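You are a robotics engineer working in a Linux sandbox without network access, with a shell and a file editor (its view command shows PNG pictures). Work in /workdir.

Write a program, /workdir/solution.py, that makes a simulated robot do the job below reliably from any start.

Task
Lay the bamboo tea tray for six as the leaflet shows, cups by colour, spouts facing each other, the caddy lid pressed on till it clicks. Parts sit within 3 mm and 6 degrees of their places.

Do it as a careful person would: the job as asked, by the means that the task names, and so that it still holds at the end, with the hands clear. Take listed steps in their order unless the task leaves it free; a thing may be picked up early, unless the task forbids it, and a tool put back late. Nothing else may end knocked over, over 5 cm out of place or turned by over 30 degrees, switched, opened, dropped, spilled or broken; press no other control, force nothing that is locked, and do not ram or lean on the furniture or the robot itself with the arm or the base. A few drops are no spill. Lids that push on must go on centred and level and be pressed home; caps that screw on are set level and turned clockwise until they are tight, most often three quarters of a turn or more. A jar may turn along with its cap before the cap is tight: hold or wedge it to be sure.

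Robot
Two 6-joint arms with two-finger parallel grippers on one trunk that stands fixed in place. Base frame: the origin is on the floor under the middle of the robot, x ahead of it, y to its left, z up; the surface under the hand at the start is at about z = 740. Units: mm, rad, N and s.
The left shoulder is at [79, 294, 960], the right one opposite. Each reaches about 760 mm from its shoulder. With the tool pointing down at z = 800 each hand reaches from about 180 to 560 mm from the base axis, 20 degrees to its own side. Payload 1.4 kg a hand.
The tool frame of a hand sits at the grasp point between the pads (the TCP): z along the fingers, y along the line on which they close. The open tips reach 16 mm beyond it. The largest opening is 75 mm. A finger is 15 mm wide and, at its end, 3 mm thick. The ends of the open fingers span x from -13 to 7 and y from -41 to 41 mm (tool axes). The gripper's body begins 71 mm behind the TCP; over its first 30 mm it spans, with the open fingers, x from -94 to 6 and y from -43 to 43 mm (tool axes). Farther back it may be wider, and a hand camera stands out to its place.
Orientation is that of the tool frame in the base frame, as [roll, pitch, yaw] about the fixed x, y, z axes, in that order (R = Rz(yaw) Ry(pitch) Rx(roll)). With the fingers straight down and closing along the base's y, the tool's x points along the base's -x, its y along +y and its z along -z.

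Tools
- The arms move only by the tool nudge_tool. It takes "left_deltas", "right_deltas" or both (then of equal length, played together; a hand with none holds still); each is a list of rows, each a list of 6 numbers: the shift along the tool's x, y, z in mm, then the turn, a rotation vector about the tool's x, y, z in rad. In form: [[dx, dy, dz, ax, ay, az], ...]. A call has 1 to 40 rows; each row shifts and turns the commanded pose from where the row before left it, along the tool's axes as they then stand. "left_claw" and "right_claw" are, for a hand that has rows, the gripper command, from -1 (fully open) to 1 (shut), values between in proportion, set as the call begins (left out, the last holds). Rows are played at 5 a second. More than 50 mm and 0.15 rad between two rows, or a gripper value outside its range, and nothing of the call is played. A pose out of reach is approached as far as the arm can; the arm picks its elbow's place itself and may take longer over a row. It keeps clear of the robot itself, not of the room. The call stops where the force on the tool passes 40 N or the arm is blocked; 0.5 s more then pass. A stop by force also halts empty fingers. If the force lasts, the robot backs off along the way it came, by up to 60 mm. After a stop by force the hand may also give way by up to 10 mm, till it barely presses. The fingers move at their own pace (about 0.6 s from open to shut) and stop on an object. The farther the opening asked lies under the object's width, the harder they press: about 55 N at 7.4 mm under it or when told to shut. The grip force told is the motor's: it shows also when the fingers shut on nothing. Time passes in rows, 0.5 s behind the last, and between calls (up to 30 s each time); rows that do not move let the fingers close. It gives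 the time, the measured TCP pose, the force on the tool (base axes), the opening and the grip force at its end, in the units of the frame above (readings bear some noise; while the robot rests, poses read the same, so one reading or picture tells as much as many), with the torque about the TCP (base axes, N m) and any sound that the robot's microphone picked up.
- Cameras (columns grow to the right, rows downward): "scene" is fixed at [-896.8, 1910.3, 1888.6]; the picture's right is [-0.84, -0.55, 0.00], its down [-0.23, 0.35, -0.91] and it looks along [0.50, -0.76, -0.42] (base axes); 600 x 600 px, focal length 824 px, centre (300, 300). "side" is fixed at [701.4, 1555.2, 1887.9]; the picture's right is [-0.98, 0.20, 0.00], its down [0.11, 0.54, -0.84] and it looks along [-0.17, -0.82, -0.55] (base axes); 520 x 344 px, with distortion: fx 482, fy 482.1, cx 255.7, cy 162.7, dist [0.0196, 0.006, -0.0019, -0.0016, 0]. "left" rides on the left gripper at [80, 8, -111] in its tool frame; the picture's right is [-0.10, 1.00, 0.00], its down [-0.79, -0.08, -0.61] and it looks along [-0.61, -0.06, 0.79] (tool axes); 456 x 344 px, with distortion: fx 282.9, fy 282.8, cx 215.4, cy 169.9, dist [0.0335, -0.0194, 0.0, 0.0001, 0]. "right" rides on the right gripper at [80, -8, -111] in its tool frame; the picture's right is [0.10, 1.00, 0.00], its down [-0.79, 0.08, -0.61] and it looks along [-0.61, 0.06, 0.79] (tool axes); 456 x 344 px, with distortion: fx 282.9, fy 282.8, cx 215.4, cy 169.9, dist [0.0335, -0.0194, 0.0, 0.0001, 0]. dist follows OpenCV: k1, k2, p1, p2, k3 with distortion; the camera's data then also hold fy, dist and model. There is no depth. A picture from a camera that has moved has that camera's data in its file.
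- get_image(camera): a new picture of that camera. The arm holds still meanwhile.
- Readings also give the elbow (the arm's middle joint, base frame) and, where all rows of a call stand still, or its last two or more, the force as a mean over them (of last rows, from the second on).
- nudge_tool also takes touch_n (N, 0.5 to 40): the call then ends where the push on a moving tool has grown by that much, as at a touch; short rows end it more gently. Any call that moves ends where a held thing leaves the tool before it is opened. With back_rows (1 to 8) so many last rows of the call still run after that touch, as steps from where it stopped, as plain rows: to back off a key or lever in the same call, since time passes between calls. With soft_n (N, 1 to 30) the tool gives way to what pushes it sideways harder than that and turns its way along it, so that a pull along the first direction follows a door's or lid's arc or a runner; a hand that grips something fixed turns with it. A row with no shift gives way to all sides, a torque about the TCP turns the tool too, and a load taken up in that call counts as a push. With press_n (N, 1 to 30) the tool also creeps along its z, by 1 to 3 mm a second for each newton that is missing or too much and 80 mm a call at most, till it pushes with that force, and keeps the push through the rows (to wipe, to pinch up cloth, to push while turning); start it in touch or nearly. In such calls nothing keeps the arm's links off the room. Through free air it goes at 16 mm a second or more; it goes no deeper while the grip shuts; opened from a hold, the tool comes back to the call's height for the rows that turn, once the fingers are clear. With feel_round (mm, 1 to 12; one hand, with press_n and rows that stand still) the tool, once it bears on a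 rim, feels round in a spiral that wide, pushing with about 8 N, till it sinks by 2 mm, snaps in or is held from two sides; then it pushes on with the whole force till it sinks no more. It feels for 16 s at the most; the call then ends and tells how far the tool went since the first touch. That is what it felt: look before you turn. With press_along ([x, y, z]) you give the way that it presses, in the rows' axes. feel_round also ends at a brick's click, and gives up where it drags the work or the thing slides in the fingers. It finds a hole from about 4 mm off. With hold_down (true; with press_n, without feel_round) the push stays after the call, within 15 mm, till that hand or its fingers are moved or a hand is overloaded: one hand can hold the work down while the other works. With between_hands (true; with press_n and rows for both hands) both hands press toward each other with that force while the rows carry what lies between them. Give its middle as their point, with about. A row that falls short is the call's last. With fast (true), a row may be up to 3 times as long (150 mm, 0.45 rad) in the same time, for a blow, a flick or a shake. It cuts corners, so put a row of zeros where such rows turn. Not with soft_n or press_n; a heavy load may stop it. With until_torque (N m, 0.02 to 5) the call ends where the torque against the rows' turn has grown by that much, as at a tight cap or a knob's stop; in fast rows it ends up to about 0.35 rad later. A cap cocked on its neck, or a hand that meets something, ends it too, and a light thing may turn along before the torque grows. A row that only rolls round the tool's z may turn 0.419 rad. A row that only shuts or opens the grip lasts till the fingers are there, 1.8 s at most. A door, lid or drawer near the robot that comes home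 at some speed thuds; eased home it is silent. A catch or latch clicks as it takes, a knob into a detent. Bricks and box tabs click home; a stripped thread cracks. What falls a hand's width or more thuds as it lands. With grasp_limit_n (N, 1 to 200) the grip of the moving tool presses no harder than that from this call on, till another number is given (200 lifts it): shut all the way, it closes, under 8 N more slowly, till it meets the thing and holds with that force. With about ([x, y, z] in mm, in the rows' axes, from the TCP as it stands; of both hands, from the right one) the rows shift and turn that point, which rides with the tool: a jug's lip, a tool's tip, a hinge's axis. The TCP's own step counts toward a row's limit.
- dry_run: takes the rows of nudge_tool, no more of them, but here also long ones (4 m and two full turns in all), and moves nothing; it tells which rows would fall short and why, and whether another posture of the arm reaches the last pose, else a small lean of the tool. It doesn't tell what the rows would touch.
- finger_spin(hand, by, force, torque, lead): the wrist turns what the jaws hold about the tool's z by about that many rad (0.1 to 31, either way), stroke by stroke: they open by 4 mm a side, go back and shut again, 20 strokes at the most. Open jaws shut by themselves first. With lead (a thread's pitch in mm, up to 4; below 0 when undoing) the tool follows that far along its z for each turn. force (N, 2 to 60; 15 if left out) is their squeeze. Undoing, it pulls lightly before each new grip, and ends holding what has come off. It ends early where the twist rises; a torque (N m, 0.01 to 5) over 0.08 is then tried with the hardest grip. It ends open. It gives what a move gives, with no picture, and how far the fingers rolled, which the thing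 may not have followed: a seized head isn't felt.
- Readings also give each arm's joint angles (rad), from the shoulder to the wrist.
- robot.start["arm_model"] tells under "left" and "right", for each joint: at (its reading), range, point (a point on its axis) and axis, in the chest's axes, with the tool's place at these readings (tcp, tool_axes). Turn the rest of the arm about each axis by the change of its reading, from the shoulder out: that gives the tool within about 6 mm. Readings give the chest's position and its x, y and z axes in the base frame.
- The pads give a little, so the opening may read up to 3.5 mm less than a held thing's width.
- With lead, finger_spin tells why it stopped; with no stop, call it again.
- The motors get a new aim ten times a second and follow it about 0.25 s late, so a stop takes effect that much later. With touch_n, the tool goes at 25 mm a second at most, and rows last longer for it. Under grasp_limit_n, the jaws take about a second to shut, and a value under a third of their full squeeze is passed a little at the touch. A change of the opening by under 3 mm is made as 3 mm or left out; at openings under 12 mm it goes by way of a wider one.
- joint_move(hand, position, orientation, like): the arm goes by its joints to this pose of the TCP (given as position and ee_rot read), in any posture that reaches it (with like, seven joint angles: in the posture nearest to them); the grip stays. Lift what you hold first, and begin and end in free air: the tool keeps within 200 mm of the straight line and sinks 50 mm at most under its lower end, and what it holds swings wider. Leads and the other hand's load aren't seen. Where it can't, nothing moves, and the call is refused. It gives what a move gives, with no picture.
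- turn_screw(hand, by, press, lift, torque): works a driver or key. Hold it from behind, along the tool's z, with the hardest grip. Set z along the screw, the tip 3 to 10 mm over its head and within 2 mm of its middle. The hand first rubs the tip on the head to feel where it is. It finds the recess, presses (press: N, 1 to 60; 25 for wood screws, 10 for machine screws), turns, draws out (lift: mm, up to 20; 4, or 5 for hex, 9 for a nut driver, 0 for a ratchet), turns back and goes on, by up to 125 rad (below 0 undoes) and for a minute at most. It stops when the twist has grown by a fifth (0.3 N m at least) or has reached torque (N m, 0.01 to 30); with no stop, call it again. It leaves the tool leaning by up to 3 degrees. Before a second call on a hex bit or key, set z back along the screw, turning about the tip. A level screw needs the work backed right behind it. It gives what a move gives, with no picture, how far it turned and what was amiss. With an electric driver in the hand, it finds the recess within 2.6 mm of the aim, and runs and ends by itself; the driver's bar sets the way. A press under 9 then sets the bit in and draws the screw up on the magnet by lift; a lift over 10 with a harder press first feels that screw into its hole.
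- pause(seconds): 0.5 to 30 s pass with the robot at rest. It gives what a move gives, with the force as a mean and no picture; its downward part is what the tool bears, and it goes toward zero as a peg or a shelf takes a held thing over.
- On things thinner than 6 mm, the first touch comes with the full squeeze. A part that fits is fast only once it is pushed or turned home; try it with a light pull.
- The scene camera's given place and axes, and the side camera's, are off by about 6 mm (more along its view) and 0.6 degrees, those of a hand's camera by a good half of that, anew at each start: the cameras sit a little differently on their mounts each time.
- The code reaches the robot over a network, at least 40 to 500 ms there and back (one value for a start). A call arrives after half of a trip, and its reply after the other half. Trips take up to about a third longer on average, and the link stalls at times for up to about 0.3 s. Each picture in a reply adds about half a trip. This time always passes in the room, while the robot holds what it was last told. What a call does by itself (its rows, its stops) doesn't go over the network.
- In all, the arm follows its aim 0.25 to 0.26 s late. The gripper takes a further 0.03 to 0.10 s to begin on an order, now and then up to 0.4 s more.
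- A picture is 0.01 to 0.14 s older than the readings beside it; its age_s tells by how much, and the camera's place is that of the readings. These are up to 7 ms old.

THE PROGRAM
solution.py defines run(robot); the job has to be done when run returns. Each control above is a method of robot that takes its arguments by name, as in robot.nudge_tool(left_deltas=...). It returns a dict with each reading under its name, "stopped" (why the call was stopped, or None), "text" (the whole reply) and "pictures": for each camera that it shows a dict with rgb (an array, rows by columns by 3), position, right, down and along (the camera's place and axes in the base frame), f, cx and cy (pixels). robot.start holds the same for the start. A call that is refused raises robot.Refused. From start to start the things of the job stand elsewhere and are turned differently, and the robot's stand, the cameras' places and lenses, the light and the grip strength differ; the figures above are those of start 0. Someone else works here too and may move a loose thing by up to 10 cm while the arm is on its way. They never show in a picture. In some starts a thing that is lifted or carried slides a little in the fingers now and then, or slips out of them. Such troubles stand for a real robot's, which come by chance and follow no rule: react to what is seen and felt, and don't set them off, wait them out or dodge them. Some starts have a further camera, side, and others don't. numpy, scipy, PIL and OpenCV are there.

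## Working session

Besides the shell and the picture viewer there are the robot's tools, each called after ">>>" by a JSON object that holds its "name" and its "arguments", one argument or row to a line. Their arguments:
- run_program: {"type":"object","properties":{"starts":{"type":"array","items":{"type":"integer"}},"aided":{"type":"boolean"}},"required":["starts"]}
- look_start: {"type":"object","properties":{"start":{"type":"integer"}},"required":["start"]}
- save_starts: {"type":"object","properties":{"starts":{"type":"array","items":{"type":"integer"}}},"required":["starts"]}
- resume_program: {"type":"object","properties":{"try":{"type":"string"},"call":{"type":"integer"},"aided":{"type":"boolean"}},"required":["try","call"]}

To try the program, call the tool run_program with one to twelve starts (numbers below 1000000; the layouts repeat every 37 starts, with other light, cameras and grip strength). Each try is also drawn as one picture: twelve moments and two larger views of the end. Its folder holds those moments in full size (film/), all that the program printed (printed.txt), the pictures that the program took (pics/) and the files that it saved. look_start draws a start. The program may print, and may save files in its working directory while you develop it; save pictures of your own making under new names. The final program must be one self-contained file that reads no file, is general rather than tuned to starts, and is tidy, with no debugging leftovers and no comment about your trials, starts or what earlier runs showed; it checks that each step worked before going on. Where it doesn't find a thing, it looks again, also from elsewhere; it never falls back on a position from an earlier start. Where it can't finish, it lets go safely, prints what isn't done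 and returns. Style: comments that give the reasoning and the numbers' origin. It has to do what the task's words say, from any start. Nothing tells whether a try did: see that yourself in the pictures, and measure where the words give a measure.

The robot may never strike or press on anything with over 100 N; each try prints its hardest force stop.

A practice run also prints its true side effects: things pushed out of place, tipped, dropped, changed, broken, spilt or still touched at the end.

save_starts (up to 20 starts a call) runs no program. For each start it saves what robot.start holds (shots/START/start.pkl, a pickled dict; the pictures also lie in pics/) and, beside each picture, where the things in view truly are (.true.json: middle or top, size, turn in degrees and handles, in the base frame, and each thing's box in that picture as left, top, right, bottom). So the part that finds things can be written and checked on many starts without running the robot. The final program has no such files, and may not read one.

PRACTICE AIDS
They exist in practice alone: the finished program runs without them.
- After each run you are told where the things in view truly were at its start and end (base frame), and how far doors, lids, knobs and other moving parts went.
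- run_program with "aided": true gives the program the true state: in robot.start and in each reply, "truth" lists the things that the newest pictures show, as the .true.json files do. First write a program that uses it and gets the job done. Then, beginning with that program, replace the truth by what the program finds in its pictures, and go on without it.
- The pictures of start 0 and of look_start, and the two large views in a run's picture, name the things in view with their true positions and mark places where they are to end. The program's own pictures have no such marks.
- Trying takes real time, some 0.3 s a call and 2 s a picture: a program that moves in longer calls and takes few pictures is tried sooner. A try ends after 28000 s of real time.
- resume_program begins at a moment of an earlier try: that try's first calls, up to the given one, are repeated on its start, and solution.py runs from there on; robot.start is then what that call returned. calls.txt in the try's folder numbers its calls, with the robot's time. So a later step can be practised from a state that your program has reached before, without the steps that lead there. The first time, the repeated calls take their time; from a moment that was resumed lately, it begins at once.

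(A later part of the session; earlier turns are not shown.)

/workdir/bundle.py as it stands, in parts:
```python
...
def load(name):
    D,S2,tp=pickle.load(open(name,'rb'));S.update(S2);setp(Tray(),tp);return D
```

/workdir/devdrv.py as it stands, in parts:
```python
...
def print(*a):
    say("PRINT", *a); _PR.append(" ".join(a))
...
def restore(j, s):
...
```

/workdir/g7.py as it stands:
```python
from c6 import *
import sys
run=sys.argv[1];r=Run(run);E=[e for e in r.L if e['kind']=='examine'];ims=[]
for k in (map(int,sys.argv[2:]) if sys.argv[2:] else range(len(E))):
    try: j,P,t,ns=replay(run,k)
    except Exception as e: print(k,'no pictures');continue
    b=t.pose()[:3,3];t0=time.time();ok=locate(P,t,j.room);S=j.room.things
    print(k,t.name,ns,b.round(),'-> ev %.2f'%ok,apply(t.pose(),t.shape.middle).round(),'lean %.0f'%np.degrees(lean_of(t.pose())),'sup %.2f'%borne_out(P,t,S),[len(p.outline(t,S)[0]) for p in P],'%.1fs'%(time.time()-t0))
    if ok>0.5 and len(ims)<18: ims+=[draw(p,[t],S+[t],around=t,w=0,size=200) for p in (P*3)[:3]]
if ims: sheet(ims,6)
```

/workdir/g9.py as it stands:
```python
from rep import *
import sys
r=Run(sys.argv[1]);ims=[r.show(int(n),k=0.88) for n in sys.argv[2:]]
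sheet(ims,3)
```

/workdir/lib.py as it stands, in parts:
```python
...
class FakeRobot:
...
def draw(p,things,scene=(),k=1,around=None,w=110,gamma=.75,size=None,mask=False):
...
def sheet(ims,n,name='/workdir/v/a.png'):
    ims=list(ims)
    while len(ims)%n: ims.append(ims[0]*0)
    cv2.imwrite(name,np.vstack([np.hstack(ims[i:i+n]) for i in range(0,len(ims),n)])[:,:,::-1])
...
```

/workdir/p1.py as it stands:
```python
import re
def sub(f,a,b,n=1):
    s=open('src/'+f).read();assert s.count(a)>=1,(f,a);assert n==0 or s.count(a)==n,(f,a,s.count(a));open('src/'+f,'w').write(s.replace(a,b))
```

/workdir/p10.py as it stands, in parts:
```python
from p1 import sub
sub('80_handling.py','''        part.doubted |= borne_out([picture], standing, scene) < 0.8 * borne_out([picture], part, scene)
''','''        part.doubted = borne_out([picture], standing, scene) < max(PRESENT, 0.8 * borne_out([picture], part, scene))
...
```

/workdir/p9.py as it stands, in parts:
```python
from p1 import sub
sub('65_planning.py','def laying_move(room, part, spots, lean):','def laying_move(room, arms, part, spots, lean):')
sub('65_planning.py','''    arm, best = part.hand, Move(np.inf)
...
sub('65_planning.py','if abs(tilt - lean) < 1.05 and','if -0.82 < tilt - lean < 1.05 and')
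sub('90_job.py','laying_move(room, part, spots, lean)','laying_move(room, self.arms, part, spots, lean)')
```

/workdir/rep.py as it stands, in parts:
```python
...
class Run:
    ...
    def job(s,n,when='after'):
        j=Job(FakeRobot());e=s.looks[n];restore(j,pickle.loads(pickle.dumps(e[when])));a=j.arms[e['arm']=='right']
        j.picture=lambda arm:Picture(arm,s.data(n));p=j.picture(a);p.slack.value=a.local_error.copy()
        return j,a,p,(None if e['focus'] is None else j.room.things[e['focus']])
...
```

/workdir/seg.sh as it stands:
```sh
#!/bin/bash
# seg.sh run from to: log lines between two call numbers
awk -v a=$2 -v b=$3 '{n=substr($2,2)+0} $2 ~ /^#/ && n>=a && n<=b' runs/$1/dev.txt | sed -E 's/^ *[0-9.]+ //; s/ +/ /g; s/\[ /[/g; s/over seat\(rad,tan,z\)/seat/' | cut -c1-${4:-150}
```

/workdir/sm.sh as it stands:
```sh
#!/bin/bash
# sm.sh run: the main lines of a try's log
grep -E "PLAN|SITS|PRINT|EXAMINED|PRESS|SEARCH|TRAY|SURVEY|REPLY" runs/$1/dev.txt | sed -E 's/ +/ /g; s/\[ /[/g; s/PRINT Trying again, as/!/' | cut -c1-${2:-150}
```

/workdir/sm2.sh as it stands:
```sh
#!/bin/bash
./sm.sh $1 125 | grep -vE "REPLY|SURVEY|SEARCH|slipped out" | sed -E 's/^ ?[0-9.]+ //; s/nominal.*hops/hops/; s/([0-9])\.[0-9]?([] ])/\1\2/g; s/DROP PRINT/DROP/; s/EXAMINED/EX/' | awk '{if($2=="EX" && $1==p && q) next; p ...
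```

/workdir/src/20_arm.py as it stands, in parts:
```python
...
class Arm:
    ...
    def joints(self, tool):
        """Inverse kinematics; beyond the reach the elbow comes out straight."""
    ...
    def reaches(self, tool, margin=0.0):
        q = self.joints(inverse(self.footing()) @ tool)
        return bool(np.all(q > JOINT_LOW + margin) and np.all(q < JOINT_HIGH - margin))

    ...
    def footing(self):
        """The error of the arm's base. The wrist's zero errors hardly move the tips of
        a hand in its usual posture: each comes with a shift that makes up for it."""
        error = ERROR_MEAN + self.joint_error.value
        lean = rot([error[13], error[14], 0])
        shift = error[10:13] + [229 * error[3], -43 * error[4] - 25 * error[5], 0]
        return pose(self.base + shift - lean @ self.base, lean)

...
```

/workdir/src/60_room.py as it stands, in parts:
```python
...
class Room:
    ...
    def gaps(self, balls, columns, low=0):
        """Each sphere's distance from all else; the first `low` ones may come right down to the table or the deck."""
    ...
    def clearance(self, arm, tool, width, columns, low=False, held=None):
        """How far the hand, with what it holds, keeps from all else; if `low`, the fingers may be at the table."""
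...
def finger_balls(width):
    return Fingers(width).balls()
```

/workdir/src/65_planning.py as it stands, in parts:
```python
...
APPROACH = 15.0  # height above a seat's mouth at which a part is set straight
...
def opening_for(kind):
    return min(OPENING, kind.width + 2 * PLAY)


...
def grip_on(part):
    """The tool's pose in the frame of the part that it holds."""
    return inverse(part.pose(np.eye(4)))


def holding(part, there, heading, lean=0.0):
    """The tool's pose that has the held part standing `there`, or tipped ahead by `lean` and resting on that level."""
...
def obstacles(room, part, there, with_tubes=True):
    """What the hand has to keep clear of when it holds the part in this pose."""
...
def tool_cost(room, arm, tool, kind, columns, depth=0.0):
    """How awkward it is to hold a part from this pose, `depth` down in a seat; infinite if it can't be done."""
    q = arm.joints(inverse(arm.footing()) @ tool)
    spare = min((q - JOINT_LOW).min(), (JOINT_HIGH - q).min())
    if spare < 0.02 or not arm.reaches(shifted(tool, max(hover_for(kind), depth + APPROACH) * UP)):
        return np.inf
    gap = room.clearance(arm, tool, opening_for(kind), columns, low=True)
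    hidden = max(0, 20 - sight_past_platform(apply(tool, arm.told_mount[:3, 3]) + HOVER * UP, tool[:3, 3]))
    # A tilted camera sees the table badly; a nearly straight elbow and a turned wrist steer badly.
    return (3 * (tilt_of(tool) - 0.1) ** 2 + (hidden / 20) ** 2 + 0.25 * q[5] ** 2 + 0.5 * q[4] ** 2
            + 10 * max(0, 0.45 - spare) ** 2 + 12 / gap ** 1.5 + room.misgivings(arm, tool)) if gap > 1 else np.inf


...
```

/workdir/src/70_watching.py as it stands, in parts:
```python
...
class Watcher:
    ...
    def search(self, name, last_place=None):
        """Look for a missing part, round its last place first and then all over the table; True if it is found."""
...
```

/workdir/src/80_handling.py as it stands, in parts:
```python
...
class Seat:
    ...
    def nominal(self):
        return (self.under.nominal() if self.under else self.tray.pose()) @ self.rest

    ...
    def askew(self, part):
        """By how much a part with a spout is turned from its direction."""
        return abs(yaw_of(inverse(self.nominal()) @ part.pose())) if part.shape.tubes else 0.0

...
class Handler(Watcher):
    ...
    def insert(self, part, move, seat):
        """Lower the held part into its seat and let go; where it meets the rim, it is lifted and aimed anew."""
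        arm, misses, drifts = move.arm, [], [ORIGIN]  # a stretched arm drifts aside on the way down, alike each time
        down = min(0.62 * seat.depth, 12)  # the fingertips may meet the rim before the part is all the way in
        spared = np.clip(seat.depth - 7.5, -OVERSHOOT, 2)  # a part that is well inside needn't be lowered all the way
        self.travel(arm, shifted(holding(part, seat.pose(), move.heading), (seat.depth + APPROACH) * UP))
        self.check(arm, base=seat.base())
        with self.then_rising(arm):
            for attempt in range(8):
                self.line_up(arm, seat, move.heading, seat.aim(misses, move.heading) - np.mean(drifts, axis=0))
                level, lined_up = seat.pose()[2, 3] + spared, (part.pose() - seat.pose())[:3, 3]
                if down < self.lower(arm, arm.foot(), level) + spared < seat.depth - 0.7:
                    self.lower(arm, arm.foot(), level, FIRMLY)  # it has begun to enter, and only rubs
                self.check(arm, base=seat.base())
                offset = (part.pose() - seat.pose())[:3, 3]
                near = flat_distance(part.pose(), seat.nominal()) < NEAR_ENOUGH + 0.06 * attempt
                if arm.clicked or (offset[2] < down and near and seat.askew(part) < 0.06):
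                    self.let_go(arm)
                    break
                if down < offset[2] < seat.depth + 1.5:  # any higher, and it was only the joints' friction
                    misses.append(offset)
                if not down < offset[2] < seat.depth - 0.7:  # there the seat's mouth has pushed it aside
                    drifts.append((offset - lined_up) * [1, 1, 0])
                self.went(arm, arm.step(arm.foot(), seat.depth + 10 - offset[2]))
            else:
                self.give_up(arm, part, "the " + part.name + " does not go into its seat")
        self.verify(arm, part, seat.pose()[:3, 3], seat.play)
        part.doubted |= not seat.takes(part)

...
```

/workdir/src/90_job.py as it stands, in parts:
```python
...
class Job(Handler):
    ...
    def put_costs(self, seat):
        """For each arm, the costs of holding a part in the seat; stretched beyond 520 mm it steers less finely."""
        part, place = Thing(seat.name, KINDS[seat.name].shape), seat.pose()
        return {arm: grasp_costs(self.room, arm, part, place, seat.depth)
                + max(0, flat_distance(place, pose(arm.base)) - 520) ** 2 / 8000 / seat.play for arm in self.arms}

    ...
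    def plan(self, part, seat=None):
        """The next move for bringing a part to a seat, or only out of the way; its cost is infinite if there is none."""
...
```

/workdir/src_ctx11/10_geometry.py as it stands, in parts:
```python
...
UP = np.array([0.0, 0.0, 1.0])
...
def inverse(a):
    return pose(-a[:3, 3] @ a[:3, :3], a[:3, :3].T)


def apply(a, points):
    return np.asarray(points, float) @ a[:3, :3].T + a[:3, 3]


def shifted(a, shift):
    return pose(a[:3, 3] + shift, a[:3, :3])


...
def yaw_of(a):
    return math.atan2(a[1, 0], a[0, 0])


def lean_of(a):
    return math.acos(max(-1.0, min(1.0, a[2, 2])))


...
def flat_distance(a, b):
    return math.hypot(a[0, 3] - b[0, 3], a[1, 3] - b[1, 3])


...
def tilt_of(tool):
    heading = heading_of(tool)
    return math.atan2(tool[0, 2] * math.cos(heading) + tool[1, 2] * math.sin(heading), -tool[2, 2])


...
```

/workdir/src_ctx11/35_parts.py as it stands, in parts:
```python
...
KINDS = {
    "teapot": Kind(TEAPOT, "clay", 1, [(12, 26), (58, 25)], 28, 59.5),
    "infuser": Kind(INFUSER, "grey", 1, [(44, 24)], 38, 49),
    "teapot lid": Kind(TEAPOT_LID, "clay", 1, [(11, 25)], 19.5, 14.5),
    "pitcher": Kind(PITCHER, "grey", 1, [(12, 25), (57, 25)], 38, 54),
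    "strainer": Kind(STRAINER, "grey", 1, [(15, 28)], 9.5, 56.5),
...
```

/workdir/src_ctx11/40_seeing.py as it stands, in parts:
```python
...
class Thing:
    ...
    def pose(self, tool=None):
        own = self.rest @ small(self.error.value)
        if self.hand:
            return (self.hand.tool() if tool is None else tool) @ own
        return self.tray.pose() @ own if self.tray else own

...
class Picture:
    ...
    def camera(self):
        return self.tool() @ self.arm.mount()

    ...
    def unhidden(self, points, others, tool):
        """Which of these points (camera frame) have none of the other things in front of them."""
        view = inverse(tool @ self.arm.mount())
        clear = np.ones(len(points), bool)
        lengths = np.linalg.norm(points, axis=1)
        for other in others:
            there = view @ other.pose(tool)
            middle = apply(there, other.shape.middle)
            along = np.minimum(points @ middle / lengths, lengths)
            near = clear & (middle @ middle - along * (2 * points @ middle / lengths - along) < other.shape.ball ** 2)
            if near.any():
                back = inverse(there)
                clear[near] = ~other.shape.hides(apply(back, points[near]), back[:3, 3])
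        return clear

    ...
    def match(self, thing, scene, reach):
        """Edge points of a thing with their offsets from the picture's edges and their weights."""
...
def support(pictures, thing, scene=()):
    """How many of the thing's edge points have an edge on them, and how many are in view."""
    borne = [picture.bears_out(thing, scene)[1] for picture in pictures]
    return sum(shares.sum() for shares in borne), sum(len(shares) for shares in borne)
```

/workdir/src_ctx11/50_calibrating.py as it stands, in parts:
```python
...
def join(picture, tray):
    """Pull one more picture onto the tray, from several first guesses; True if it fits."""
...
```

```bash
cd /workdir; cp -r src src_ctx12; python3 - <<'E'
from p1 import sub
sub('40_seeing.py', "            there = view @ other.pose(tool)\n", "            there = view @ other.pose(tool if other.hand is self.arm else None)\n")
E
python3 g7.py 030_start4 2>&1 | cut -c1-170
cat > i1.py <<'E'
# false alarms: distance of the camera and support when a thing is first doubted
from rep import *
import sys
for d in sorted(glob.glob('runs/030_*')+glob.glob('runs/027_*')+glob.glob('runs/026_*')):
    try: r=Run(os.path.basename(d))
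    except Exception as e: continue
    for n,e in r.looks.items():
        b,a=e['before']['things'],e['after']['things']
        if len(b)!=len(a) or len(a[0])<8: continue
        for i,(x,y) in enumerate(zip(b,a)):
            if y[7] and not x[7] and not y[4]:
                try: j,arm,p,f=r.job(n)
                except Exception: continue
                t=j.room.things[i];S=j.room.things
                ex=[l for l in open(d+'/dev.txt') if 'EXAMINED '+t.name in l and int(l.split()[1][1:])>n][:1]
                print(os.path.basename(d),n,t.name,'focus' if f is t else '','dist %.0f'%math.dist(p.camera()[:3,3],t.pose()[:3,3]),'%d/%d'%support([p],t,S),' '.join(ex[0].split()[3:])[:90] if ex else '')
E
python3 i1.py
```

```text
0 teapot lid [127, 129, 131] [550.  82. 813.] -> ev 1.08 [550.  82. 829.] lean 3 sup 0.77 [50, 49, 46] 0.3s
1 teapot lid [163, 165, 167] [549.  82. 813.] -> ev 1.09 [549.  82. 829.] lean 3 sup 0.78 [50, 49, 46] 0.2s
2 pitcher [174, 182] [ 718. -261.  740.] -> ev 1.06 [ 717. -261.  769.] lean 1 sup 0.73 [113, 72] 0.2s
3 pitcher [190, 198] [ 717. -261.  740.] -> ev 1.08 [ 716. -261.  770.] lean 0 sup 0.75 [111, 69] 0.2s
4 pitcher [377, 379, 381] [540. -29. 756.] -> ev 0.76 [540. -30. 785.] lean 1 sup 0.67 [58, 40, 77] 8.7s
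5 pitcher [385, 387, 389] [578.   1. 762.] -> ev 0.74 [ 674. -142.  781.] lean 124 sup 0.42 [69, 12, 29] 7.8s
6 pitcher [391] [623. 145. 740.] -> ev 0.00 [684. 212. 770.] lean 19 sup 0.49 [87] 2.1s
7 pitcher [394] [659. 190. 740.] -> ev 0.00 [659. 190. 769.] lean 0 sup 0.29 [96] 0.3s
8 pitcher [397] [704. 250. 740.] -> ev 0.68 [770. 276. 773.] lean 25 sup 0.53 [62] 1.8s
9 pitcher [400, 403] [760. 275. 743.] -> ev 0.84 [769. 261. 769.] lean 22 sup 0.61 [0, 61] 2.4s
10 pitcher [406, 408, 410] [371. 271. 740.] -> ev 0.00 [371. 271. 769.] lean 0 sup 0.13 [101, 121, 115] 2.9s
11 pitcher [412, 414, 416] [389. 364. 740.] -> ev 0.00 [389. 364. 769.] lean 0 sup 0.07 [94, 115, 124] 0.7s
12 pitcher [419, 421, 423] [617.   4. 740.] -> ev 0.39 [556. -21. 799.] lean 130 sup 0.39 [135, 79, 82] 10.0s
13 pitcher [428, 430, 432] [296. 352. 740.] -> ev 0.00 [296. 352. 769.] lean 0 sup 0.09 [99, 119, 119] 0.9s
14 pitcher [439, 441, 443] [275. 268. 740.] -> ev 0.00 [275. 268. 769.] lean 0 sup 0.17 [100, 117, 119] 0.9s
15 pitcher [447, 450, 452] [794. 250. 740.] -> ev 0.00 [758. 241. 769.] lean 80 sup 0.78 [0, 0, 38] 3.0s
16 pitcher [454, 457] [680. 154. 740.] -> ev 0.00 [680. 154. 769.] lean 0 sup 0.25 [0, 68] 0.3s
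17 pitcher [460, 462, 464] [740. 253. 740.] -> ev 0.00 [682. 213. 773.] lean 40 sup 0.56 [53, 37, 43] 9.2s
18 pitcher [514, 516, 518] [341. 313. 740.] -> ev 0.00 [341. 313. 769.] lean 0 sup 0.16 [128, 135, 136] 3.4s
19 pitcher [521, 523, 527] [527. -29. 762.] -> ev 1.08 [540. -31. 785.] lean 0 sup 0.81 [131, 129, 134] 2.7s
026_start11 588 tray  dist 390 16/75 
026_start11 588 stand  dist 297 21/70 stand True [ 496.6 -213.1 740.4] -> [ 496.4 -213.2 740. ] lean 0
026_start11 598 tray  dist 387 18/76 
026_start11 602 stand  dist 294 24/77 stand True [ 496.4 -213.4 740. ] -> [ 496.8 -213.3 740. ] lean 0
026_start11 610 stand  dist 294 24/78 stand True [ 496.8 -213.3 740. ] -> [ 496.7 -213.3 740. ] lean 0
026_start4 126 infuser focus dist 164 22/91 infuser False [491.2 219. 786.5] -> [584.8 165.7 751. ] lean 35
026_start4 303 green cup  dist 227 14/45 green cup True [ 414. -394.1 739.9] -> [ 415.2 -394.7 740. ] lean 0
026_start4 359 infuser  dist 313 11/54 infuser False [ 707.5 -400.7 752.1] -> [ 578.2 -462.4 791.1] lean 151
026_start4 570 teapot lid  dist 289 13/52 teapot lid True [552.9 240.4 740.2] -> [557.1 243.7 740. ] lean 0
026_start7 585 brush  dist 170 15/81 brush True [ 467.1 -121.6 756. ] -> [ 467.5 -122.3 756.2] lean 0
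026_start9 165 green cup  dist 210 17/56 green cup True [ 375.1 -389.2 739.9] -> [ 375.5 -389.9 740. ] lean 0
030_start18 444 teapot  dist 233 14/50 teapot True [531.1 91.1 756.1] -> [531.4 90.7 756.2] lean 0
030_start19 45 teapot focus dist 211 19/178 teapot True [458.4 356.2 739.5] -> [458.2 356.2 740. ] lean 0
030_start21 133 infuser focus dist 186 29/130 
030_start4 170 pitcher focus dist 182 44/160 pitcher True [ 717.9 -261.5 740.2] -> [ 716.6 -261.3 740. ] lean 0
030_start4 226 pitcher focus dist 179 42/159 pitcher False [540.2 -29.4 756.1] -> [ 703.5 -145.4 799.7] lean 138
030_start4 371 pitcher  dist 191 17/69 pitcher False [540.2 -29.4 756.1] -> [ 703.5 -145.4 799.7] lean 138
030_start8 223 caddy focus dist 212 32/181 caddy True [ 550.2 -248.3 740.4] -> [ 550.5 -248.2 740. ] lean 0
```

```bash
cd /workdir; cat > i2.py <<'E'
from rep import *
r=Run('030_start22')
for n in (554,557,560,563):
    j,a,p,f=r.job(n);part=a.holds
    seat=[s for s in j.seats if s.name=='stand' and not s.part][0]
    m=j.plan(part,seat);print(n,m.cost,m.heading,m.spot is not None,seat.pose()[:3,3],'grip',grip_on(part)[:3,3],'tilt',tilt_of(grip_on(part)))
    if m.heading is None: continue
    tool=holding(part,seat.pose(),m.heading);above=shifted(tool,(seat.depth+APPROACH)*UP)
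    col=obstacles(j.room,part,part.pose(tool),False)
    print('  reach',a.reaches(tool,-.04),a.reaches(above,-.04),'clear',j.room.clearance(a,shifted(tool,2*UP),a.width,col,low=True),j.room.clearance(a,tool,opening_for(KINDS['stand']),col,low=True),a.width, 'q',a.joints(inverse(a.footing())@tool))
    for w in (a.width,opening_for(KINDS['stand'])):
        fb=finger_balls(round(w));B=fb.copy();B[:,:3]=apply(shifted(tool,2*UP),fb[:,:3]);g=j.room.gaps(B,col,len(B));k=g.argmin();print('   ',w,g[k],fb[k],B[k])
E
python3 i2.py; rm -f v/a.png;python3 g9.py 030_start22 554 557 560
```

```text
554 6.921624134172612 1.3115204326684913 False [270.19  90.6  756.14] grip [ 6.77 -0.92 24.13] tilt -0.8077966174935831
  reach True True clear -1.1102268349309448 2.2868597809518647 54.2 q [-0.23  0.64  2.38  0.22 -0.81 -1.53]
    54.2 -1.1102268349309448 [-89.25 -31.75 -58.     4.75] [328.79 189.26 756.24   4.75]
    70.0 4.286859780951865 [-4.41 36.5  15.    1.5 ] [234.92  98.9  770.69   1.5 ]
557 6.997339106597428 1.3136405541925293 False [271.51  89.97 756.14] grip [ 6.56 -1.05 23.94] tilt -0.8077091250179093
  reach True True clear -0.059706032600857384 2.260258408581741 54.2 q [-0.23  0.65  2.38  0.22 -0.81 -1.54]
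    54.2 -0.059706032600857384 [-89.25  31.75 -58.     4.75] [268.56 204.67 759.63   4.75]
    70.0 4.260258408581741 [-4.41 36.5  15.    1.5 ] [236.24  97.97 770.66   1.5 ]
560 6.708117804143624 1.3122956120714764 False [271.17  90.28 756.14] grip [ 6.65 -1.09 24.04] tilt -0.8100654561235513
  reach True True clear -0.11421335299156965 2.394070731792773 54.2 q [-0.23  0.65  2.37  0.22 -0.81 -1.53]
    54.2 -0.11421335299156965 [-89.25 -31.75 -58.     4.75] [329.69 188.81 755.79   4.75]
    70.0 4.394070731792773 [-4.41 36.5  15.    1.5 ] [235.97  98.38 770.79   1.5 ]
563 6.697048077453809 1.3123098106779634 False [270.72  90.39 756.14] grip [ 6.68 -1.14 23.96] tilt -0.8113575345912455
  reach True True clear -0.5740226081960884 2.4026319718031814 54.2 q [-0.23  0.65  2.37  0.23 -0.81 -1.53]
    54.2 -0.5740226081960884 [-89.25 -31.75 -58.     4.75] [329.22 188.92 755.51   4.75]
    70.0 4.402631971803181 [-4.41 36.5  15.    1.5 ] [235.55  98.49 770.8    1.5 ]
```

View /workdir/v/a.png

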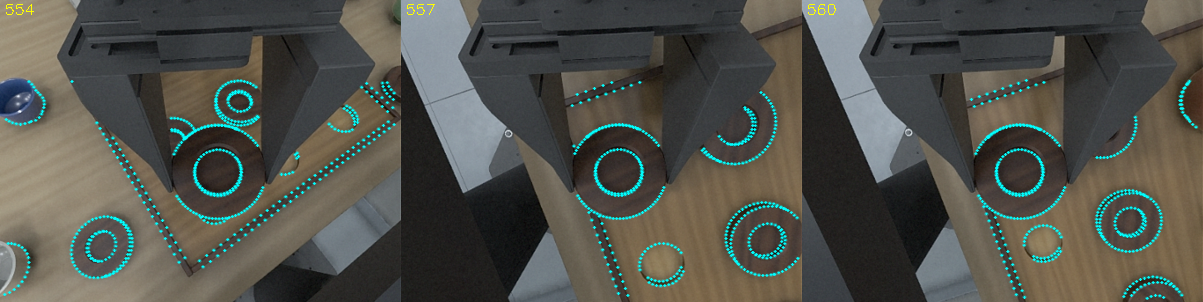

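```bash
cd /workdir; python3 - <<'E'
from p1 import sub
sub('65_planning.py', """    gap = room.clearance(arm, tool, opening_for(kind), columns, low=True)
""", """    widths = [opening_for(kind)] + [arm.width] * bool(arm.holds)
    gap = min(room.clearance(arm, tool, width, columns, low=True) for width in widths)
""")
E
python3 i2.py | grep -v "^    "; ./seg.sh 030_start22 312 416 170 | grep -vE "step err|hop err|steer err" | sed -E 's/ sup [0-9/]+//; s/ tray.*//' | head -70
```

```text
554 2.115544489120779 0.2617993877991494 True [270.19  90.6  756.14] grip [ 6.77 -0.92 24.13] tilt -0.8077966174935831
  reach True True clear -41.232017379556964 -41.408007200118725 54.2 q [-0.45  1.1   1.41  1.34 -0.47 -0.56]
557 2.118021930122755 0.2617993877991494 True [271.51  89.97 756.14] grip [ 6.56 -1.05 23.94] tilt -0.8077091250179093
  reach True True clear -41.46441853017268 -42.23873603360272 54.2 q [-0.45  1.11  1.4   1.34 -0.47 -0.57]
560 2.1274873021802625 0.2617993877991494 True [271.17  90.28 756.14] grip [ 6.65 -1.09 24.04] tilt -0.8100654561235513
  reach True True clear -41.84283193305618 -41.84283193305618 54.2 q [-0.45  1.11  1.4   1.35 -0.47 -0.56]
563 2.1331901783856906 0.2617993877991494 True [270.72  90.39 756.14] grip [ 6.68 -1.14 23.96] tilt -0.8113575345912455
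  reach True True clear -41.905648632028814 -41.905648632028814 54.2 q [-0.45  1.11  1.4   1.35 -0.47 -0.57]
#313 lower -1.0
#314 grip 0 -> 17.1 force [0.5 -0.5 0.5]
#317 look tool[1.2 -0.4 0.2] held[-1.2 0.3 -0.1][-0.2 -0.1 0.1] | seat[2.3 3.2 70.9] lean 0.5
#317 line up [0. 0. 0.] q [-85.3 97.3 72. 104.3 -12.9 28.8]
#319 look tool[-0.9 0.1 -0.6] held[-0.4 -0.1 0.1][0. -0.4 -0. ] | seat[1.6 -1. 14.9] lean 0.4
#321 look tool[0.7 0.3 0.8] held[0.7 0. -0. ][-0.1 1.1 0. ] | seat[1.1 2.1 4.7] lean 0.7
#323 look tool[-0.1 -0.1 -0. ] held[0.1 -0. -0. ][0. 0.2 -0. ] | seat[-0.4 1.2 2. ] lean 1.3
#325 look tool[-0.3 0. -0.1] held[-0.7 -0.1 0.2][0.1 -0.9 -0. ] | seat[1.2 0.2 3.3] lean 0.1
#327 look tool[0.1 -0. 0.1] held[0.4 0. -0.1][-0.1 0.5 0. ] | seat[0.5 -0.6 4.7] lean 0.5
#329 lower 18.2
#332 lower 0.6
#333 look tool[-0.5 -0.3 0.3] held[11. -0.1 -8. ][-0.9 23.9 0.6] | seat[-7.5 2.9 -15.4] lean 23.5
#334 line up [1.3 -4.2 0. ] q [-86.1 96.4 101.4 74.1 -13. 28.4]
#336 look tool[-1. 1. -1.3] held[-5.2 -0.4 3.1][-0. -9. 0.1] | seat[7.8 -4.9 15.1] lean 8.4
#338 look tool[0.9 -0.1 0.6] held[0.1 -0.1 -0.9][0.5 -1.4 -0.4] | seat[2.9 0.1 5.3] lean 10.0
#340 look tool[0.5 -0.7 0.7] held[0.2 0.1 -1.1][0.3 -1.1 -0.2] | seat[3.7 -1.7 15.9] lean 1.1
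#342 look tool[-0.1 0.2 -0.2] held[0.1 -0. -0.2][-0. -0. 0.] | seat[2.9 -2.1 4.6] lean 0.7
#344 look tool[-0.2 -0.1 -0.3] held[0. 0.1 0. ][-0.2 0.1 0.1] | seat[3.8 -1.9 4.2] lean 0.8
#345 lower 22.0
#346 look tool[0.2 0.3 0.5] held[0.4 0.1 -1.1][0.2 -0.8 -0.2] | seat[3.4 -1.7 4. ] lean 1.7
#347 line up [0.9 -3. 0. ] q [-83.2 77.7 145. 27.1 -21.9 26. ]
#349 look tool[0.1 -0.4 -0.4] held[0.1 0. -0.8][0.3 -0.8 -0.2] | seat[3.1 -1.2 13.5] lean 0.9
#351 look tool[0. 0.2 -0.1] held[0.5 0.1 -0.6][-0.3 -0.4 0.2] | seat[3.1 -0.8 5. ] lean 1.1
#352 lower 23.4
#353 look tool[0.1 0. 0.7] held[0.3 -0. -0.3][0.1 0. -0. ] | seat[3.2 -0.9 5. ] lean 1.3
#354 line up [0.6 -2.2 0. ] q [-84. 80.2 139.3 32.5 -19.5 26.6]
#356 look tool[-0.5 -0.1 -0.4] held[0.1 -0. -0.1][0.1 0.1 -0. ] | seat[2.9 -0.5 5.2] lean 1.0
#358 look tool[0.7 0.1 -0.2] held[0.1 0.1 -0.3][-0.2 -0. 0.1] | seat[2.4 0.8 5.2] lean 1.0
#360 look tool[-0.3 0.1 0.2] held[0. -0.1 0.1][0.1 0.2 -0.1] | seat[2.7 -1. 5.1] lean 1.0
#361 lower 24.0
#362 look tool[0.2 -0.1 0.2] held[3.6 -0.3 3.3][0.4 0. -0.3] | seat[3.6 -1.4 0.4] lean 1.5
#363 line up [0.4 -1.6 0. ] q [-84. 79.5 139.9 32.5 -19.9 26.4]
#365 look tool[-0. -0.1 -0.3] held[-0.4 -0.1 0.2][0.1 -0.4 -0. ] | seat[1. -1.4 2.5] lean 1.2
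#367 look tool[0.1 0.1 0.1] held[0.3 0. -0.2][-0. 0.2 0. ] | seat[1.9 -1.6 4.8] lean 1.3
#370 PAUSE
#372 PAUSE
#374 PAUSE
#375 look tool[-0.7 -0.2 -0.4] held[0.2 0. -0.1][-0.1 0.3 0. ] | seat[0.8 -1.1 3.4] lean 0.8
#377 lower 19.4
#378 look tool[0.4 0.2 0. ] held[-0.2 -0.1 0.1][0. -0.2 -0. ] | seat[2.7 -1.5 0.3] lean 1.1
#379 line up [0.2 -1. 0. ] q [-84.1 79.9 137.8 35. -19.8 26.5]
#381 look tool[-0.3 -0.1 0.1] held[0.2 0. -0.2][-0. 0.2 -0. ] | seat[1.4 -1.5 5. ] lean 0.9
#383 look tool[0.1 -0.1 -0.1] held[-0. -0. 0.][0. 0. -0.] | seat[1.2 -0.4 3.8] lean 1.0
#385 lower 19.4
#386 look tool[0. 0.2 0.1] held[-0. -0. -0.][0. -0.1 -0. ] | seat[1.8 -0.9 0.4] lean 1.2
#387 line up [0.2 -0.8 0. ] q [-84. 79.9 138.7 34.1 -20. 26.4]
#389 look tool[0. -0.1 -0.1] held[0.2 0.1 -0.1][-0. 0.2 0. ] | seat[1.4 0.5 4.7] lean 1.0
#391 look tool[-0. -0.2 -0.1] held[-0.2 -0. 0.1][0. -0.2 -0. ] | seat[1. -0.4 4.8] lean 1.1
#393 lower 19.0
#394 look tool[-0.2 0.1 0.5] held[-3.9 -0.4 1.4][0.6 -7.6 -0.4] | seat[6.3 -2.8 1.6] lean 9.0
#395 line up [-0.1 0. 0. ] q [-84. 80.1 139.2 32.8 -20. 26.4]
#397 look tool[-0.2 -0.8 -0.3] held[0.2 -0.2 -0.1][0.1 0.3 -0.1] | seat[-0.6 -0.7 12.5] lean 0.4
#399 look tool[0.2 0.3 0. ] held[3. 0.2 -1. ][-0.4 6.5 0.3] | seat[-4.7 0.5 0. ] lean 6.9
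#401 look tool[-0.2 0.5 -1.1] held[0.5 0.2 -0.4][-0.2 0.5 0.1] | seat[-0.8 -0.6 14.3] lean 0.9
#404 PAUSE
#406 PAUSE
#408 PAUSE
#409 look tool[-0. -0.3 0.5] held[0.2 0. -0.1][-0. 0.2 0. ] | seat[0.7 1.2 6.7] lean 0.9
#411 look tool[-0.1 0.1 -0.2] held[0.1 0. -0.1][-0. 0.1 0. ] | seat[-0.1 -0.1 5.2] lean 1.0
#413 lower 18.9
#414 look tool[-0.1 0.2 0.2] held[-3.8 -0.5 1.6][0.6 -7.3 -0.3] | seat[3.4 -2.2 0.9] lean 6.4
#416 PRINT Trying again, as the brush does not go into its seat.
#416 PLAN brush [411.6 -122.1 824.4] held left cost 1.9 tilt -0.30 via [311.5 -47.4 762. ] lean 0.00 
```

```bash
cd /workdir; cat > i3.py <<'E'
import glob,re
for d in sorted(glob.glob('runs/02[4-9]_*')+glob.glob('runs/030_*')):
    try: L=open(d+'/dev.txt').read().split('\n')
    except: continue
    out=[];cur=None
    for l in L:
        m=re.match(r'\s*([\d.]+) #(\d+) (.*)',l)
        if not m: continue
        t,n,s=float(m[1]),int(m[2]),m[3]
        if s.startswith('PLAN brush'):
            cur=[t,'L' if 'left' in s else 'R','via' if 'via' in s else 'ins',0,None];out.append(cur)
        elif s.startswith('PLAN'): cur=None
        if cur and 'line up' in s: cur[3]+=1;cur[4]=float(re.search(r'q \[\s*(\S+)\s+(\S+)',s)[2])
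        if cur and (s.startswith('SITS') or 'Trying' in s): cur.append(('ok' if 'True' in s else s[23:50])+' %.0fs'%(t-cur[0]))
    print(d[5:],' | '.join(' '.join(map(str,c[1:])) for c in out))
E
python3 i3.py | cut -c1-220
```

```text
024_start11 
026_start10 L ins 1 93.2 ok 51s
026_start11 L ins 1 112.7 the brush has shifted in th 29s | L via 0 None | R ins 2 92.9 ok 57s
026_start4 L ins 1 106.9 the brush has shifted in th 51s | L via 0 None | R ins 5 93.6 ok 102s
026_start5 L via 0 None | R ins 2 54.5 ok 89s
026_start6 L via 0 None | R ins 1 72.9 ok 66s
026_start7 L ins 3 107.9 ok 111s
026_start8 L via 0 None | R ins 1 38.1 -2.7  3.9] nominal 3.0 lean 58s
026_start9 L ins 1 105.8 the brush has shifted in th 43s | L via 0 None | R ins 1 77.6 ok 52s
027_start7 
028_start12 L via 0 None the brush slipped out of th 43s | R ins 5 44.2 ok 128s
028_start13 L ins 0 None the brush slipped out of th 28s | R ins 0 None the brush is not where it w 17s | L ins 1 103.7 ok 46s
028_start14 L ins 0 None the brush is not where it w 9s | L ins 0 None | L ins 0 None | L ins 0 None
028_start15 L via 0 None the brush slipped out of th 46s | L ins 0 None | L ins 0 None | L ins 0 None
028_start16 L ins 0 None the brush slipped out of th 27s | L ins 0 None | L ins 0 None | L ins 0 None
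028_start17 L via 0 None the brush slipped out of th 47s | L ins 0 None | L ins 0 None | L ins 0 None
029_start18 
029_start19 
029_start20 
029_start21 
029_start22 
029_start23 
029_start4 
029_start8 
030_start18 L ins 1 99.0 the brush has shifted in th 32s | L via 0 None | R ins 1 92.7 ok 52s
030_start19 L ins 1 102.3 a place is out of the left  43s | L via 0 None | R ins 1 68.8 -3.2  3.8] nominal 3.4 lean 55s
030_start20 L ins 1 104.7 the brush has shifted in th 51s | L via 0 None | R ins 1 70.7 ok 47s
030_start21 L ins 1 58.2 -2.9  2. ] nominal 2.9 lean 53s
030_start22 L ins 8 80.1 the brush does not go into  172s | L via 0 None | R ins 1 52.1 ok 51s
030_start23 L ins 5 104.9 ok 141s
030_start4 L ins 1 106.6 the brush has shifted in th 42s | L via 0 None | L ins 1 107.7 the brush has shifted in th 38s | L via 0 None | R ins 1 78.9 ok 61s
030_start8 L via 0 None | R ins 1 38.1 ok 60s
```

```bash
cd /workdir; python3 - <<'E'
from p1 import sub
sub('80_handling.py', """                if down < offset[2] < seat.depth + 1.5:  # any higher, and it was only the joints' friction
                    misses.append(offset)
                if not down < offset[2] < seat.depth - 0.7:  # there the seat's mouth has pushed it aside
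                    drifts.append((offset - lined_up) * [1, 1, 0])
""", """                # A foot that the rim has swung aside no longer tells where it came down.
                if lean_of(part.pose()) * (KINDS[part.name].tips + 5) < 2:
                    if down < offset[2] < seat.depth + 1.5:  # any higher, and it was only the joints' friction
                        misses.append(offset)
                    if not down < offset[2] < seat.depth - 0.7:  # there the seat's mouth has pushed it aside
                        drifts.append((offset - lined_up) * [1, 1, 0])
""")
sub('90_job.py', '''        """For each arm, the costs of holding a part in the seat; stretched beyond 520 mm it steers less finely."""''', '''        """For each arm, the costs of holding a part in the seat; stretched beyond 500 mm it steers less finely."""''')
sub('90_job.py', """max(0, flat_distance(place, pose(arm.base)) - 520) ** 2 / 8000 / seat.play for arm in self.arms}""", """(max(0, flat_distance(place, pose(arm.base)) - 500) / 60 / seat.play) ** 2 for arm in self.arms}""")
E
ls runs/030_start22 runs/030_start22/film | head -40; cat runs/030_start22/printed.txt | tail -30 | cut -c1-200
```

```text
runs/030_start22:
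calls.txt
dev.txt
film
film.png
log.pkl
pics
printed.txt
solution.py

runs/030_start22/film:
00_0s.png
01_49s.png
02_129s.png
03_184s.png
04_262s.png
05_406s.png
06_561s.png
07_857s.png
08_1011s.png
09_1203s.png
10_1478s.png
11_1704s.png
t=1704 troubles 15 ['The tray is laid.']
```

```bash
cd /workdir; cat > i4.py <<'E'
# last inspection picture (of the far right quarter) of each try of a run
from rep import *
ims=[]
for d in sorted(glob.glob('runs/%s_*'%sys.argv[1])):
    r=Run(os.path.basename(d));n=sorted(r.looks)[int(sys.argv[2]) if sys.argv[2:] else -1]
    j,a,p,f=r.job(n);im=draw(p,[],k=0.85)[40:];cv2.putText(im,d[9:],(4,14),0,.5,(255,255,0),1);ims.append(im)
sheet(ims,4)
E
rm -f v/a.png; python3 i4.py 030
```

```text
(no output)
```

View /workdir/v/a.png

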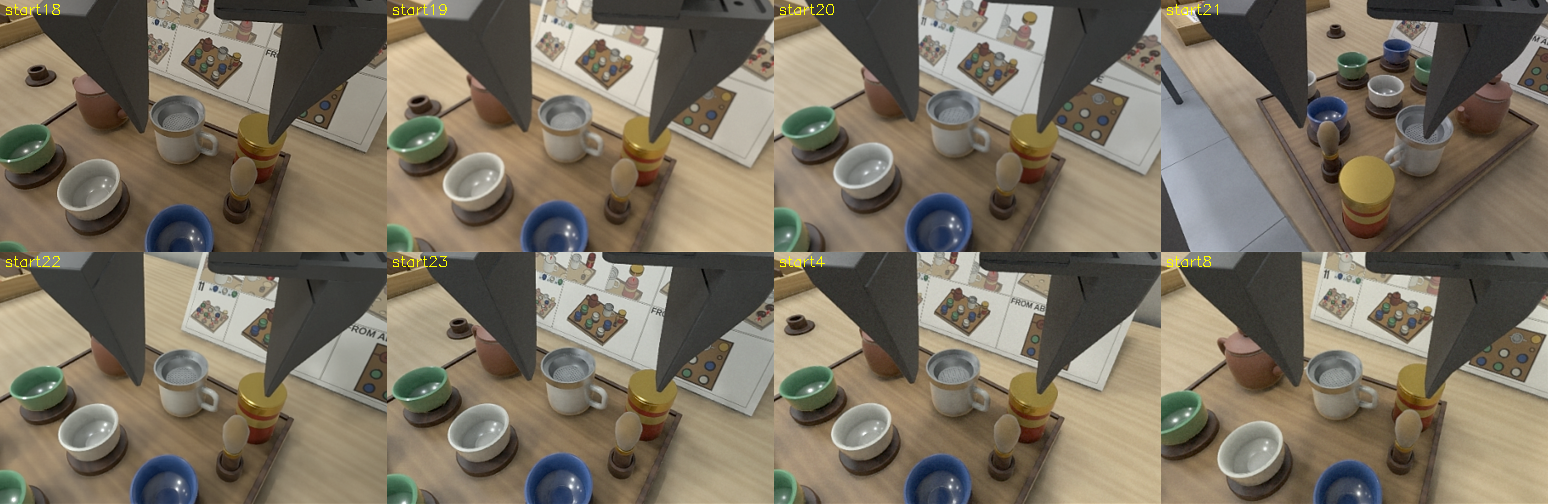

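```bash
cd /workdir; for s in 18 19 20 21 8; do echo "== $s"; ./sm2.sh 030_start$s | grep -E -A2 "!|False|EX|TRAY" | cut -c1-110; done; ./seg.sh 030_start4 112 131 170 | grep -vE "step err|hop err|steer err" | sed -E 's/ tray.*//' ; ls runs/030_start4/pics | head -5
```

```text
== 18
#90 ! the fingers have missed the infuser.
#102 EX infuser True [360 363 740] -> [361 363 740 ] lean 0
#102 PLAN infuser [361 363 740 ] left cost 1 tilt 0.30 
#133 SITS infuser True [0 -1 0] hops 3 dips 1
--
#388 ! the brush has shifted in the fingers.
#388 PLAN brush [507 -117 868] held left cost 1 tilt -0.30 via [399 -44 761] lean 0.00 
#407 EX brush True [398 -43 761] -> [398 -43 762 ] lean 0
#407 PLAN brush [398 -43 762 ] right cost 0 tilt 0.20 
#441 SITS brush True [0 -0 0] hops 3 dips 1
--
#444 ! the teapot is not where it was.
#450 EX teapot True [531 91 756] -> [531 90 756] lean 0
#450 PLAN stand [542 212 740] left cost 0 tilt 0.20 
#480 SITS stand True [0 -0 0 ] hops 2 dips 1
== 19
#45 ! the teapot is not where it was.
#57 EX teapot True [458 356 739] -> [458 356 740 ] lean 0
#57 PLAN teapot [458 356 740 ] left cost 0 tilt 0.20 
#93 SITS teapot True [0 0 0] hops 4 dips 1
--
#359 ! a place is out of the left arm's reach.
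#359 PLAN brush [468 -123 782] held left cost 1 tilt -0.30 via [368 40 762 ] lean 0.00 
#370 PLAN brush [368 42 762 ] right cost 0 tilt 0.20 
#406 SITS brush False [1 -3 3] hops 3 dips 1
#412 EX brush True [465 -124 759] -> [467 -124 756] lean 0
#412 PLAN stand [297 202 740] left cost 0 tilt 0.20 
#436 SITS stand True [0 -0 -0 ] hops 2 dips 1
--
#597 SITS green cup False [-2 -1 1] hops 2 dips 1
#604 EX green cup True [409 84 769] -> [410 85 768] lean 1
#604 PLAN white cup [400 278 740] left cost 0 tilt 0.10 
#634 SITS white cup True [0 0 1] hops 3 dips 2
== 20
#100 SITS infuser False [2 -0 0] hops 1 dips 1
#106 EX infuser True [530 69 776] -> [530 69 776] lean 0
#106 PLAN teapot lid [555 211 740] left cost 0 tilt 0.40 
#130 SITS teapot lid True [-0 -0 0] hops 1 dips 1
--
#329 ! the brush has shifted in the fingers.
#329 PLAN brush [482 -131 827] held left cost 1 tilt -0.30 via [391 43 761] lean 0.00 
#339 PLAN brush [389 44 761] right cost 0 tilt 0.20 
== 21
#365 SITS brush False [0 -2 2 ] hops 2 dips 1
#378 EX brush True [293 -34 758] -> [292 -36 756] lean 0
#378 PLAN stand [627 -350 740] right cost 1 tilt 0.50 
#401 SITS stand True [-0 0 -0] hops 1 dips 1
== 8
#135 SITS teapot lid False [-1 1 0] hops 2 dips 1
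#148 EX teapot lid True [452 -10 814] -> [452 -10 814] lean 2
#148 PLAN pitcher [592 -498 740] right cost 2 tilt 0.50 
#180 SITS pitcher True [0 -0 -0] hops 5 dips 1
--
#223 ! the caddy is not where it was.
#237 EX caddy True [550 -248 740] -> [550 -248 740 ] lean 0
#237 PLAN caddy [550 -248 740 ] right cost 0 tilt 0.10 
#266 SITS caddy True [0 0 0] hops 2 dips 1
--
#484 ! the stand has shifted in the fingers.
#484 PLAN stand [276 -94 813] held right cost 1 tilt -0.30 via [460 -320 740] lean 0.00 
#486 ! the stand has shifted in the fingers.
#486 PLAN stand [464 -319 867] held right cost 2 tilt -0.30 via [540 -340 740] lean 0.00 
#508 PLAN stand [537 -338 740 ] right cost 0 tilt 0.10 
--
#558 SITS stand False [1 -0 0 ] hops 2 dips 1
#570 EX stand True [275 -188 756] -> [274 -188 756] lean 0
#570 PLAN green cup [263 -412 739] right cost 0 tilt 0.10 
#597 SITS green cup True [0 -0 0] hops 2 dips 1
#113 look tool[-0.4 0. 0.1] held[0.4 -0. -0.2][0.3 0.3 -0.1] sup 60/68 | seat[0.3 -1.3 11.9] lean 0.7
#115 look tool[-0.3 -0.3 0.2] held[-0.1 -0. 0.2][0. -0.1 -0. ] sup 60/69 | seat[-0.7 -0.6 3.4] lean 0.7
#119 lower 1.4
#120 look tool[0.5 -0.2 0.1] held[0.6 0.1 -0.7][0.3 -0.6 -0.1] sup 51/69 | seat[0.5 -1.1 -5.7] lean 1.0
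#121 grip 26 -> 25.8 force [-1.5 0.7 0.3]
#124 PAUSE
#125 look tool[0.9 0.2 1.9] focus[2. -1. -1.4] sup 53/67
#125 SITS teapot lid False [3.2 0. -0.8] nominal 3.1 lean 2.1 hops 1 dips 1
#127 look tool[1.1 -0.9 1.1]
#129 look tool[-0.3 -1.4 0.2]
#131 look tool[0.6 0.7 -0.3]
#131 EXAMINED teapot lid True [549.9 82.4 812.9] -> [549.6 82.6 813.5] lean 3
#131 PLAN teapot lid [549.6 82.6 813.5] left cost 0.9 tilt 0.40 
000_left.json
000_left.png
000_right.json
000_right.png
000_scene.json
```

```bash
cd /workdir; cat > i5.py <<'E'
from rep import *
import collections
D=collections.defaultdict(list)
for d in sorted(glob.glob('runs/030_*')+glob.glob('runs/026_*')):
    L=pickle.load(open(d+'/log.pkl','rb'));j=Job(FakeRobot());restore(j,L[-1]['before'])
    for s in j.seats:
        if s.part:
            D[s.name.split()[-1] if 'cup' in s.name else s.name].append((flat_distance(s.part.pose(),s.nominal()),flat_distance(s.part.pose(),s.pose()),np.degrees(lean_of(s.part.pose())),np.degrees(s.askew(s.part))))
for k,v in D.items():
    v=np.array(v);print('%-11s'%k,len(v),'nominal',np.sort(v[:,0])[::-1][:6],'med %.1f'%np.median(v[:,0]),'base',np.sort(v[:,1])[::-1][:3],'lean %.1f'%v[:,2].max(),'yaw %.1f'%v[:,3].max())
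E
python3 i5.py
```

```text
teapot      16 nominal [1.31 1.23 1.08 1.08 1.07 0.98] med 0.9 base [1.31 1.23 1.08] lean 0.6 yaw 4.1
infuser     15 nominal [2.64 2.36 1.91 1.84 1.77 1.67] med 1.4 base [2.83 1.88 1.87] lean 0.4 yaw 0.0
teapot lid  15 nominal [2.99 2.85 2.83 2.72 2.7  2.61] med 2.0 base [2.78 2.42 2.19] lean 2.8 yaw 0.0
pitcher     16 nominal [1.38 1.37 1.3  1.28 0.88 0.82] med 0.7 base [1.38 1.37 1.3 ] lean 0.7 yaw 1.1
strainer    15 nominal [2.18 2.05 1.79 1.76 1.71 1.68] med 1.3 base [1.83 1.79 1.76] lean 0.2 yaw 0.0
caddy       16 nominal [1.98 1.51 1.12 1.02 0.91 0.87] med 0.8 base [1.98 1.51 1.12] lean 0.8 yaw 0.0
caddy lid   16 nominal [1.71 1.54 1.29 1.26 1.13 1.08] med 1.0 base [0.72 0.56 0.54] lean 0.1 yaw 0.0
brush       16 nominal [1.36 1.23 1.22 1.1  1.01 0.9 ] med 0.7 base [1.36 1.23 1.22] lean 1.1 yaw 0.0
stand       96 nominal [1.48 1.48 1.39 1.34 1.26 1.18] med 0.8 base [1.48 1.48 1.39] lean 0.1 yaw 0.0
cup         96 nominal [2.25 2.19 2.08 2.03 2.01 2.  ] med 1.4 base [1.68 1.57 1.29] lean 0.6 yaw 0.0
```

```bash
cd /workdir; cat > i6.py <<'E'
from rep import *
np.set_printoptions(precision=1)
for d in sorted(glob.glob('runs/030_*')+glob.glob('runs/026_*')):
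    L=pickle.load(open(d+'/log.pkl','rb'));j=Job(FakeRobot())
    out=[]
    F=[e for e in L if e['kind']=='fill' and e['seat']==3]
    for e in F[:1]+[L[-1]]:
        restore(j,e['before'])
        out.append(' '.join(str((inverse(j.room.tray.pose())@s.part.pose())[:2,3]-(inverse(j.room.tray.pose())@s.nominal())[:2,3]) for s in j.seats[:3] if s.part))
    print(d[5:],' | '.join(out),'yaw %.0f'%np.degrees(yaw_of(j.room.tray.pose())))
E
python3 i6.py; grep -h "SITS teapot lid" runs/030_*/dev.txt runs/026_*/dev.txt | cut -c1-110
```

```text
026_start10 [0.4 0. ] [-0.1 -1.3] [ 0.  -0.3] | [ 1.  -0.1] [ 0.1 -0.5] [ 0.6 -0. ] yaw -92
026_start11 [0.4 0.3] [0.4 0.9] [0.9 1.9] | [0.6 0.3] [-0.1  1.1] [1.8 2. ] yaw -90
026_start4 [-0.1  0.8] | [0.3 0.5] yaw -94
026_start5 [ 0.2 -0.4] [1.8 0.8] [2.6 0.6] | [0.3 0.2] [1.2 0.8] [2.9 0.8] yaw -90
026_start6 [-0.3  0. ] [0.5 1. ] [0.9 0.2] | [0.6 0.1] [-0.  -0.3] [ 2. -0.] yaw -91
026_start7 [0.1 0.3] [0.4 1.6] [ 0.8 -0.9] | [ 1.1 -0. ] [ 0.1 -1.7] [ 0.9 -0.6] yaw -90
026_start8 [-0.3 -0.8] [1.4 0.5] [ 2.5 -0. ] | [ 0.3 -1. ] [1.9 0.1] [ 2.7 -0. ] yaw -89
026_start9 [0.5 0.1] [ 1.6 -0.8] [ 2.  -0.4] | [0.8 0.1] [ 1.7 -0.5] [ 2.7 -0.8] yaw -87
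030_start18 [-0.3 -0.9] [-0.5 -1.1] [-0.9 -1.6] | [ 0.5 -0.8] [-0.3 -1.2] [-0.2 -1.7] yaw -87
030_start19 [0.7 0.2] [1.8 2.1] [2.  1.1] | [0.9 0.2] [-0.1  0.6] [2.6 1. ] yaw -90
030_start20 [0.9 0.2] [ 1.9 -0.2] [ 1.2 -0.2] | [1.2 0.3] [2.3 0.3] [ 1.8 -0.6] yaw -94
030_start21 [0.  0.5] [-1.   0.7] [0.6 0.7] | [-0.1  0.5] [-1.4  0.2] [0.2 1.5] yaw 172
030_start22 [0.4 0.1] [-0.1 -0. ] [0.5 0.1] | [1.3 0.1] [-0.2  0.1] [1.7 0.8] yaw -90
030_start23 [ 0.7 -0.4] [1.5 0.8] [1.9 0.3] | [ 1.1 -0.1] [1.8 0.3] [2.6 0.1] yaw -91
030_start4 [0.4 0.5] [-0.5  1.3] [1.8 1.3] | [0.7 0.6] [0.3 1.1] [1.6 0.9] yaw -94
030_start8 [ 0.1 -0.1] [0.8 2. ] [1.4 0.7] | [ 0.3 -0.1] [-0.4  2.6] [1.6 1.2] yaw -89
 299.1 #158 SITS teapot lid True [-0.2 -0.2  0.3] nominal 1.8 lean 0.4  hops 1 dips 1
 271.2 #151 SITS teapot lid True [ 0.1 -1.1  0.2] nominal 2.3 lean 0.1  hops 3 dips 1
 237.4 #130 SITS teapot lid True [-0.6 -0.1  0.2] nominal 1.2 lean 0.2  hops 1 dips 1
 337.6 #167 SITS teapot lid True [-0.2 -1.6  0.3] nominal 0.9 lean 0.2  hops 3 dips 2
 243.0 #134 SITS teapot lid True [0.7 0.  0.8] nominal 0.5 lean 0.3  hops 3 dips 1
 262.4 #130 SITS teapot lid True [ 0.3 -0.5  0.2] nominal 2.0 lean 0.2  hops 3 dips 1
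 249.1 #125 SITS teapot lid False [ 3.2  0.  -0.8] nominal 3.1 lean 2.1  hops 1 dips 1
 308.2 #161 SITS teapot lid False [ 2.4 -0.7 -0.6] nominal 2.5 lean 2.3  hops 4 dips 1
 260.6 #135 SITS teapot lid False [-1.   1.   0.8] nominal 1.5 lean 2.3  hops 2 dips 1
 273.9 #149 SITS teapot lid True [-0.4  1.2  0.8] nominal 0.3 lean 0.2  hops 6 dips 2
 322.8 #188 SITS teapot lid True [0.9 0.6 0.5] nominal 2.1 lean 0.1  hops 15 dips 3
 237.6 #123 SITS teapot lid True [ 0.6 -0.3 -0.4] nominal 2.7 lean 0.1  hops 2 dips 1
 240.3 #123 SITS teapot lid True [-0.3 -0.9  0.5] nominal 0.9 lean 0.2  hops 1 dips 1
 287.8 #155 SITS teapot lid False [-0.6 -1.1  1.5] nominal 1.7 lean 3.4  hops 8 dips 2
 280.6 #142 SITS teapot lid True [-0.8  0.4  0.1] nominal 2.5 lean 0.4  hops 4 dips 1
 227.1 #135 SITS teapot lid True [0.6 0.6 0.4] nominal 2.1 lean 0.3  hops 1 dips 1
```

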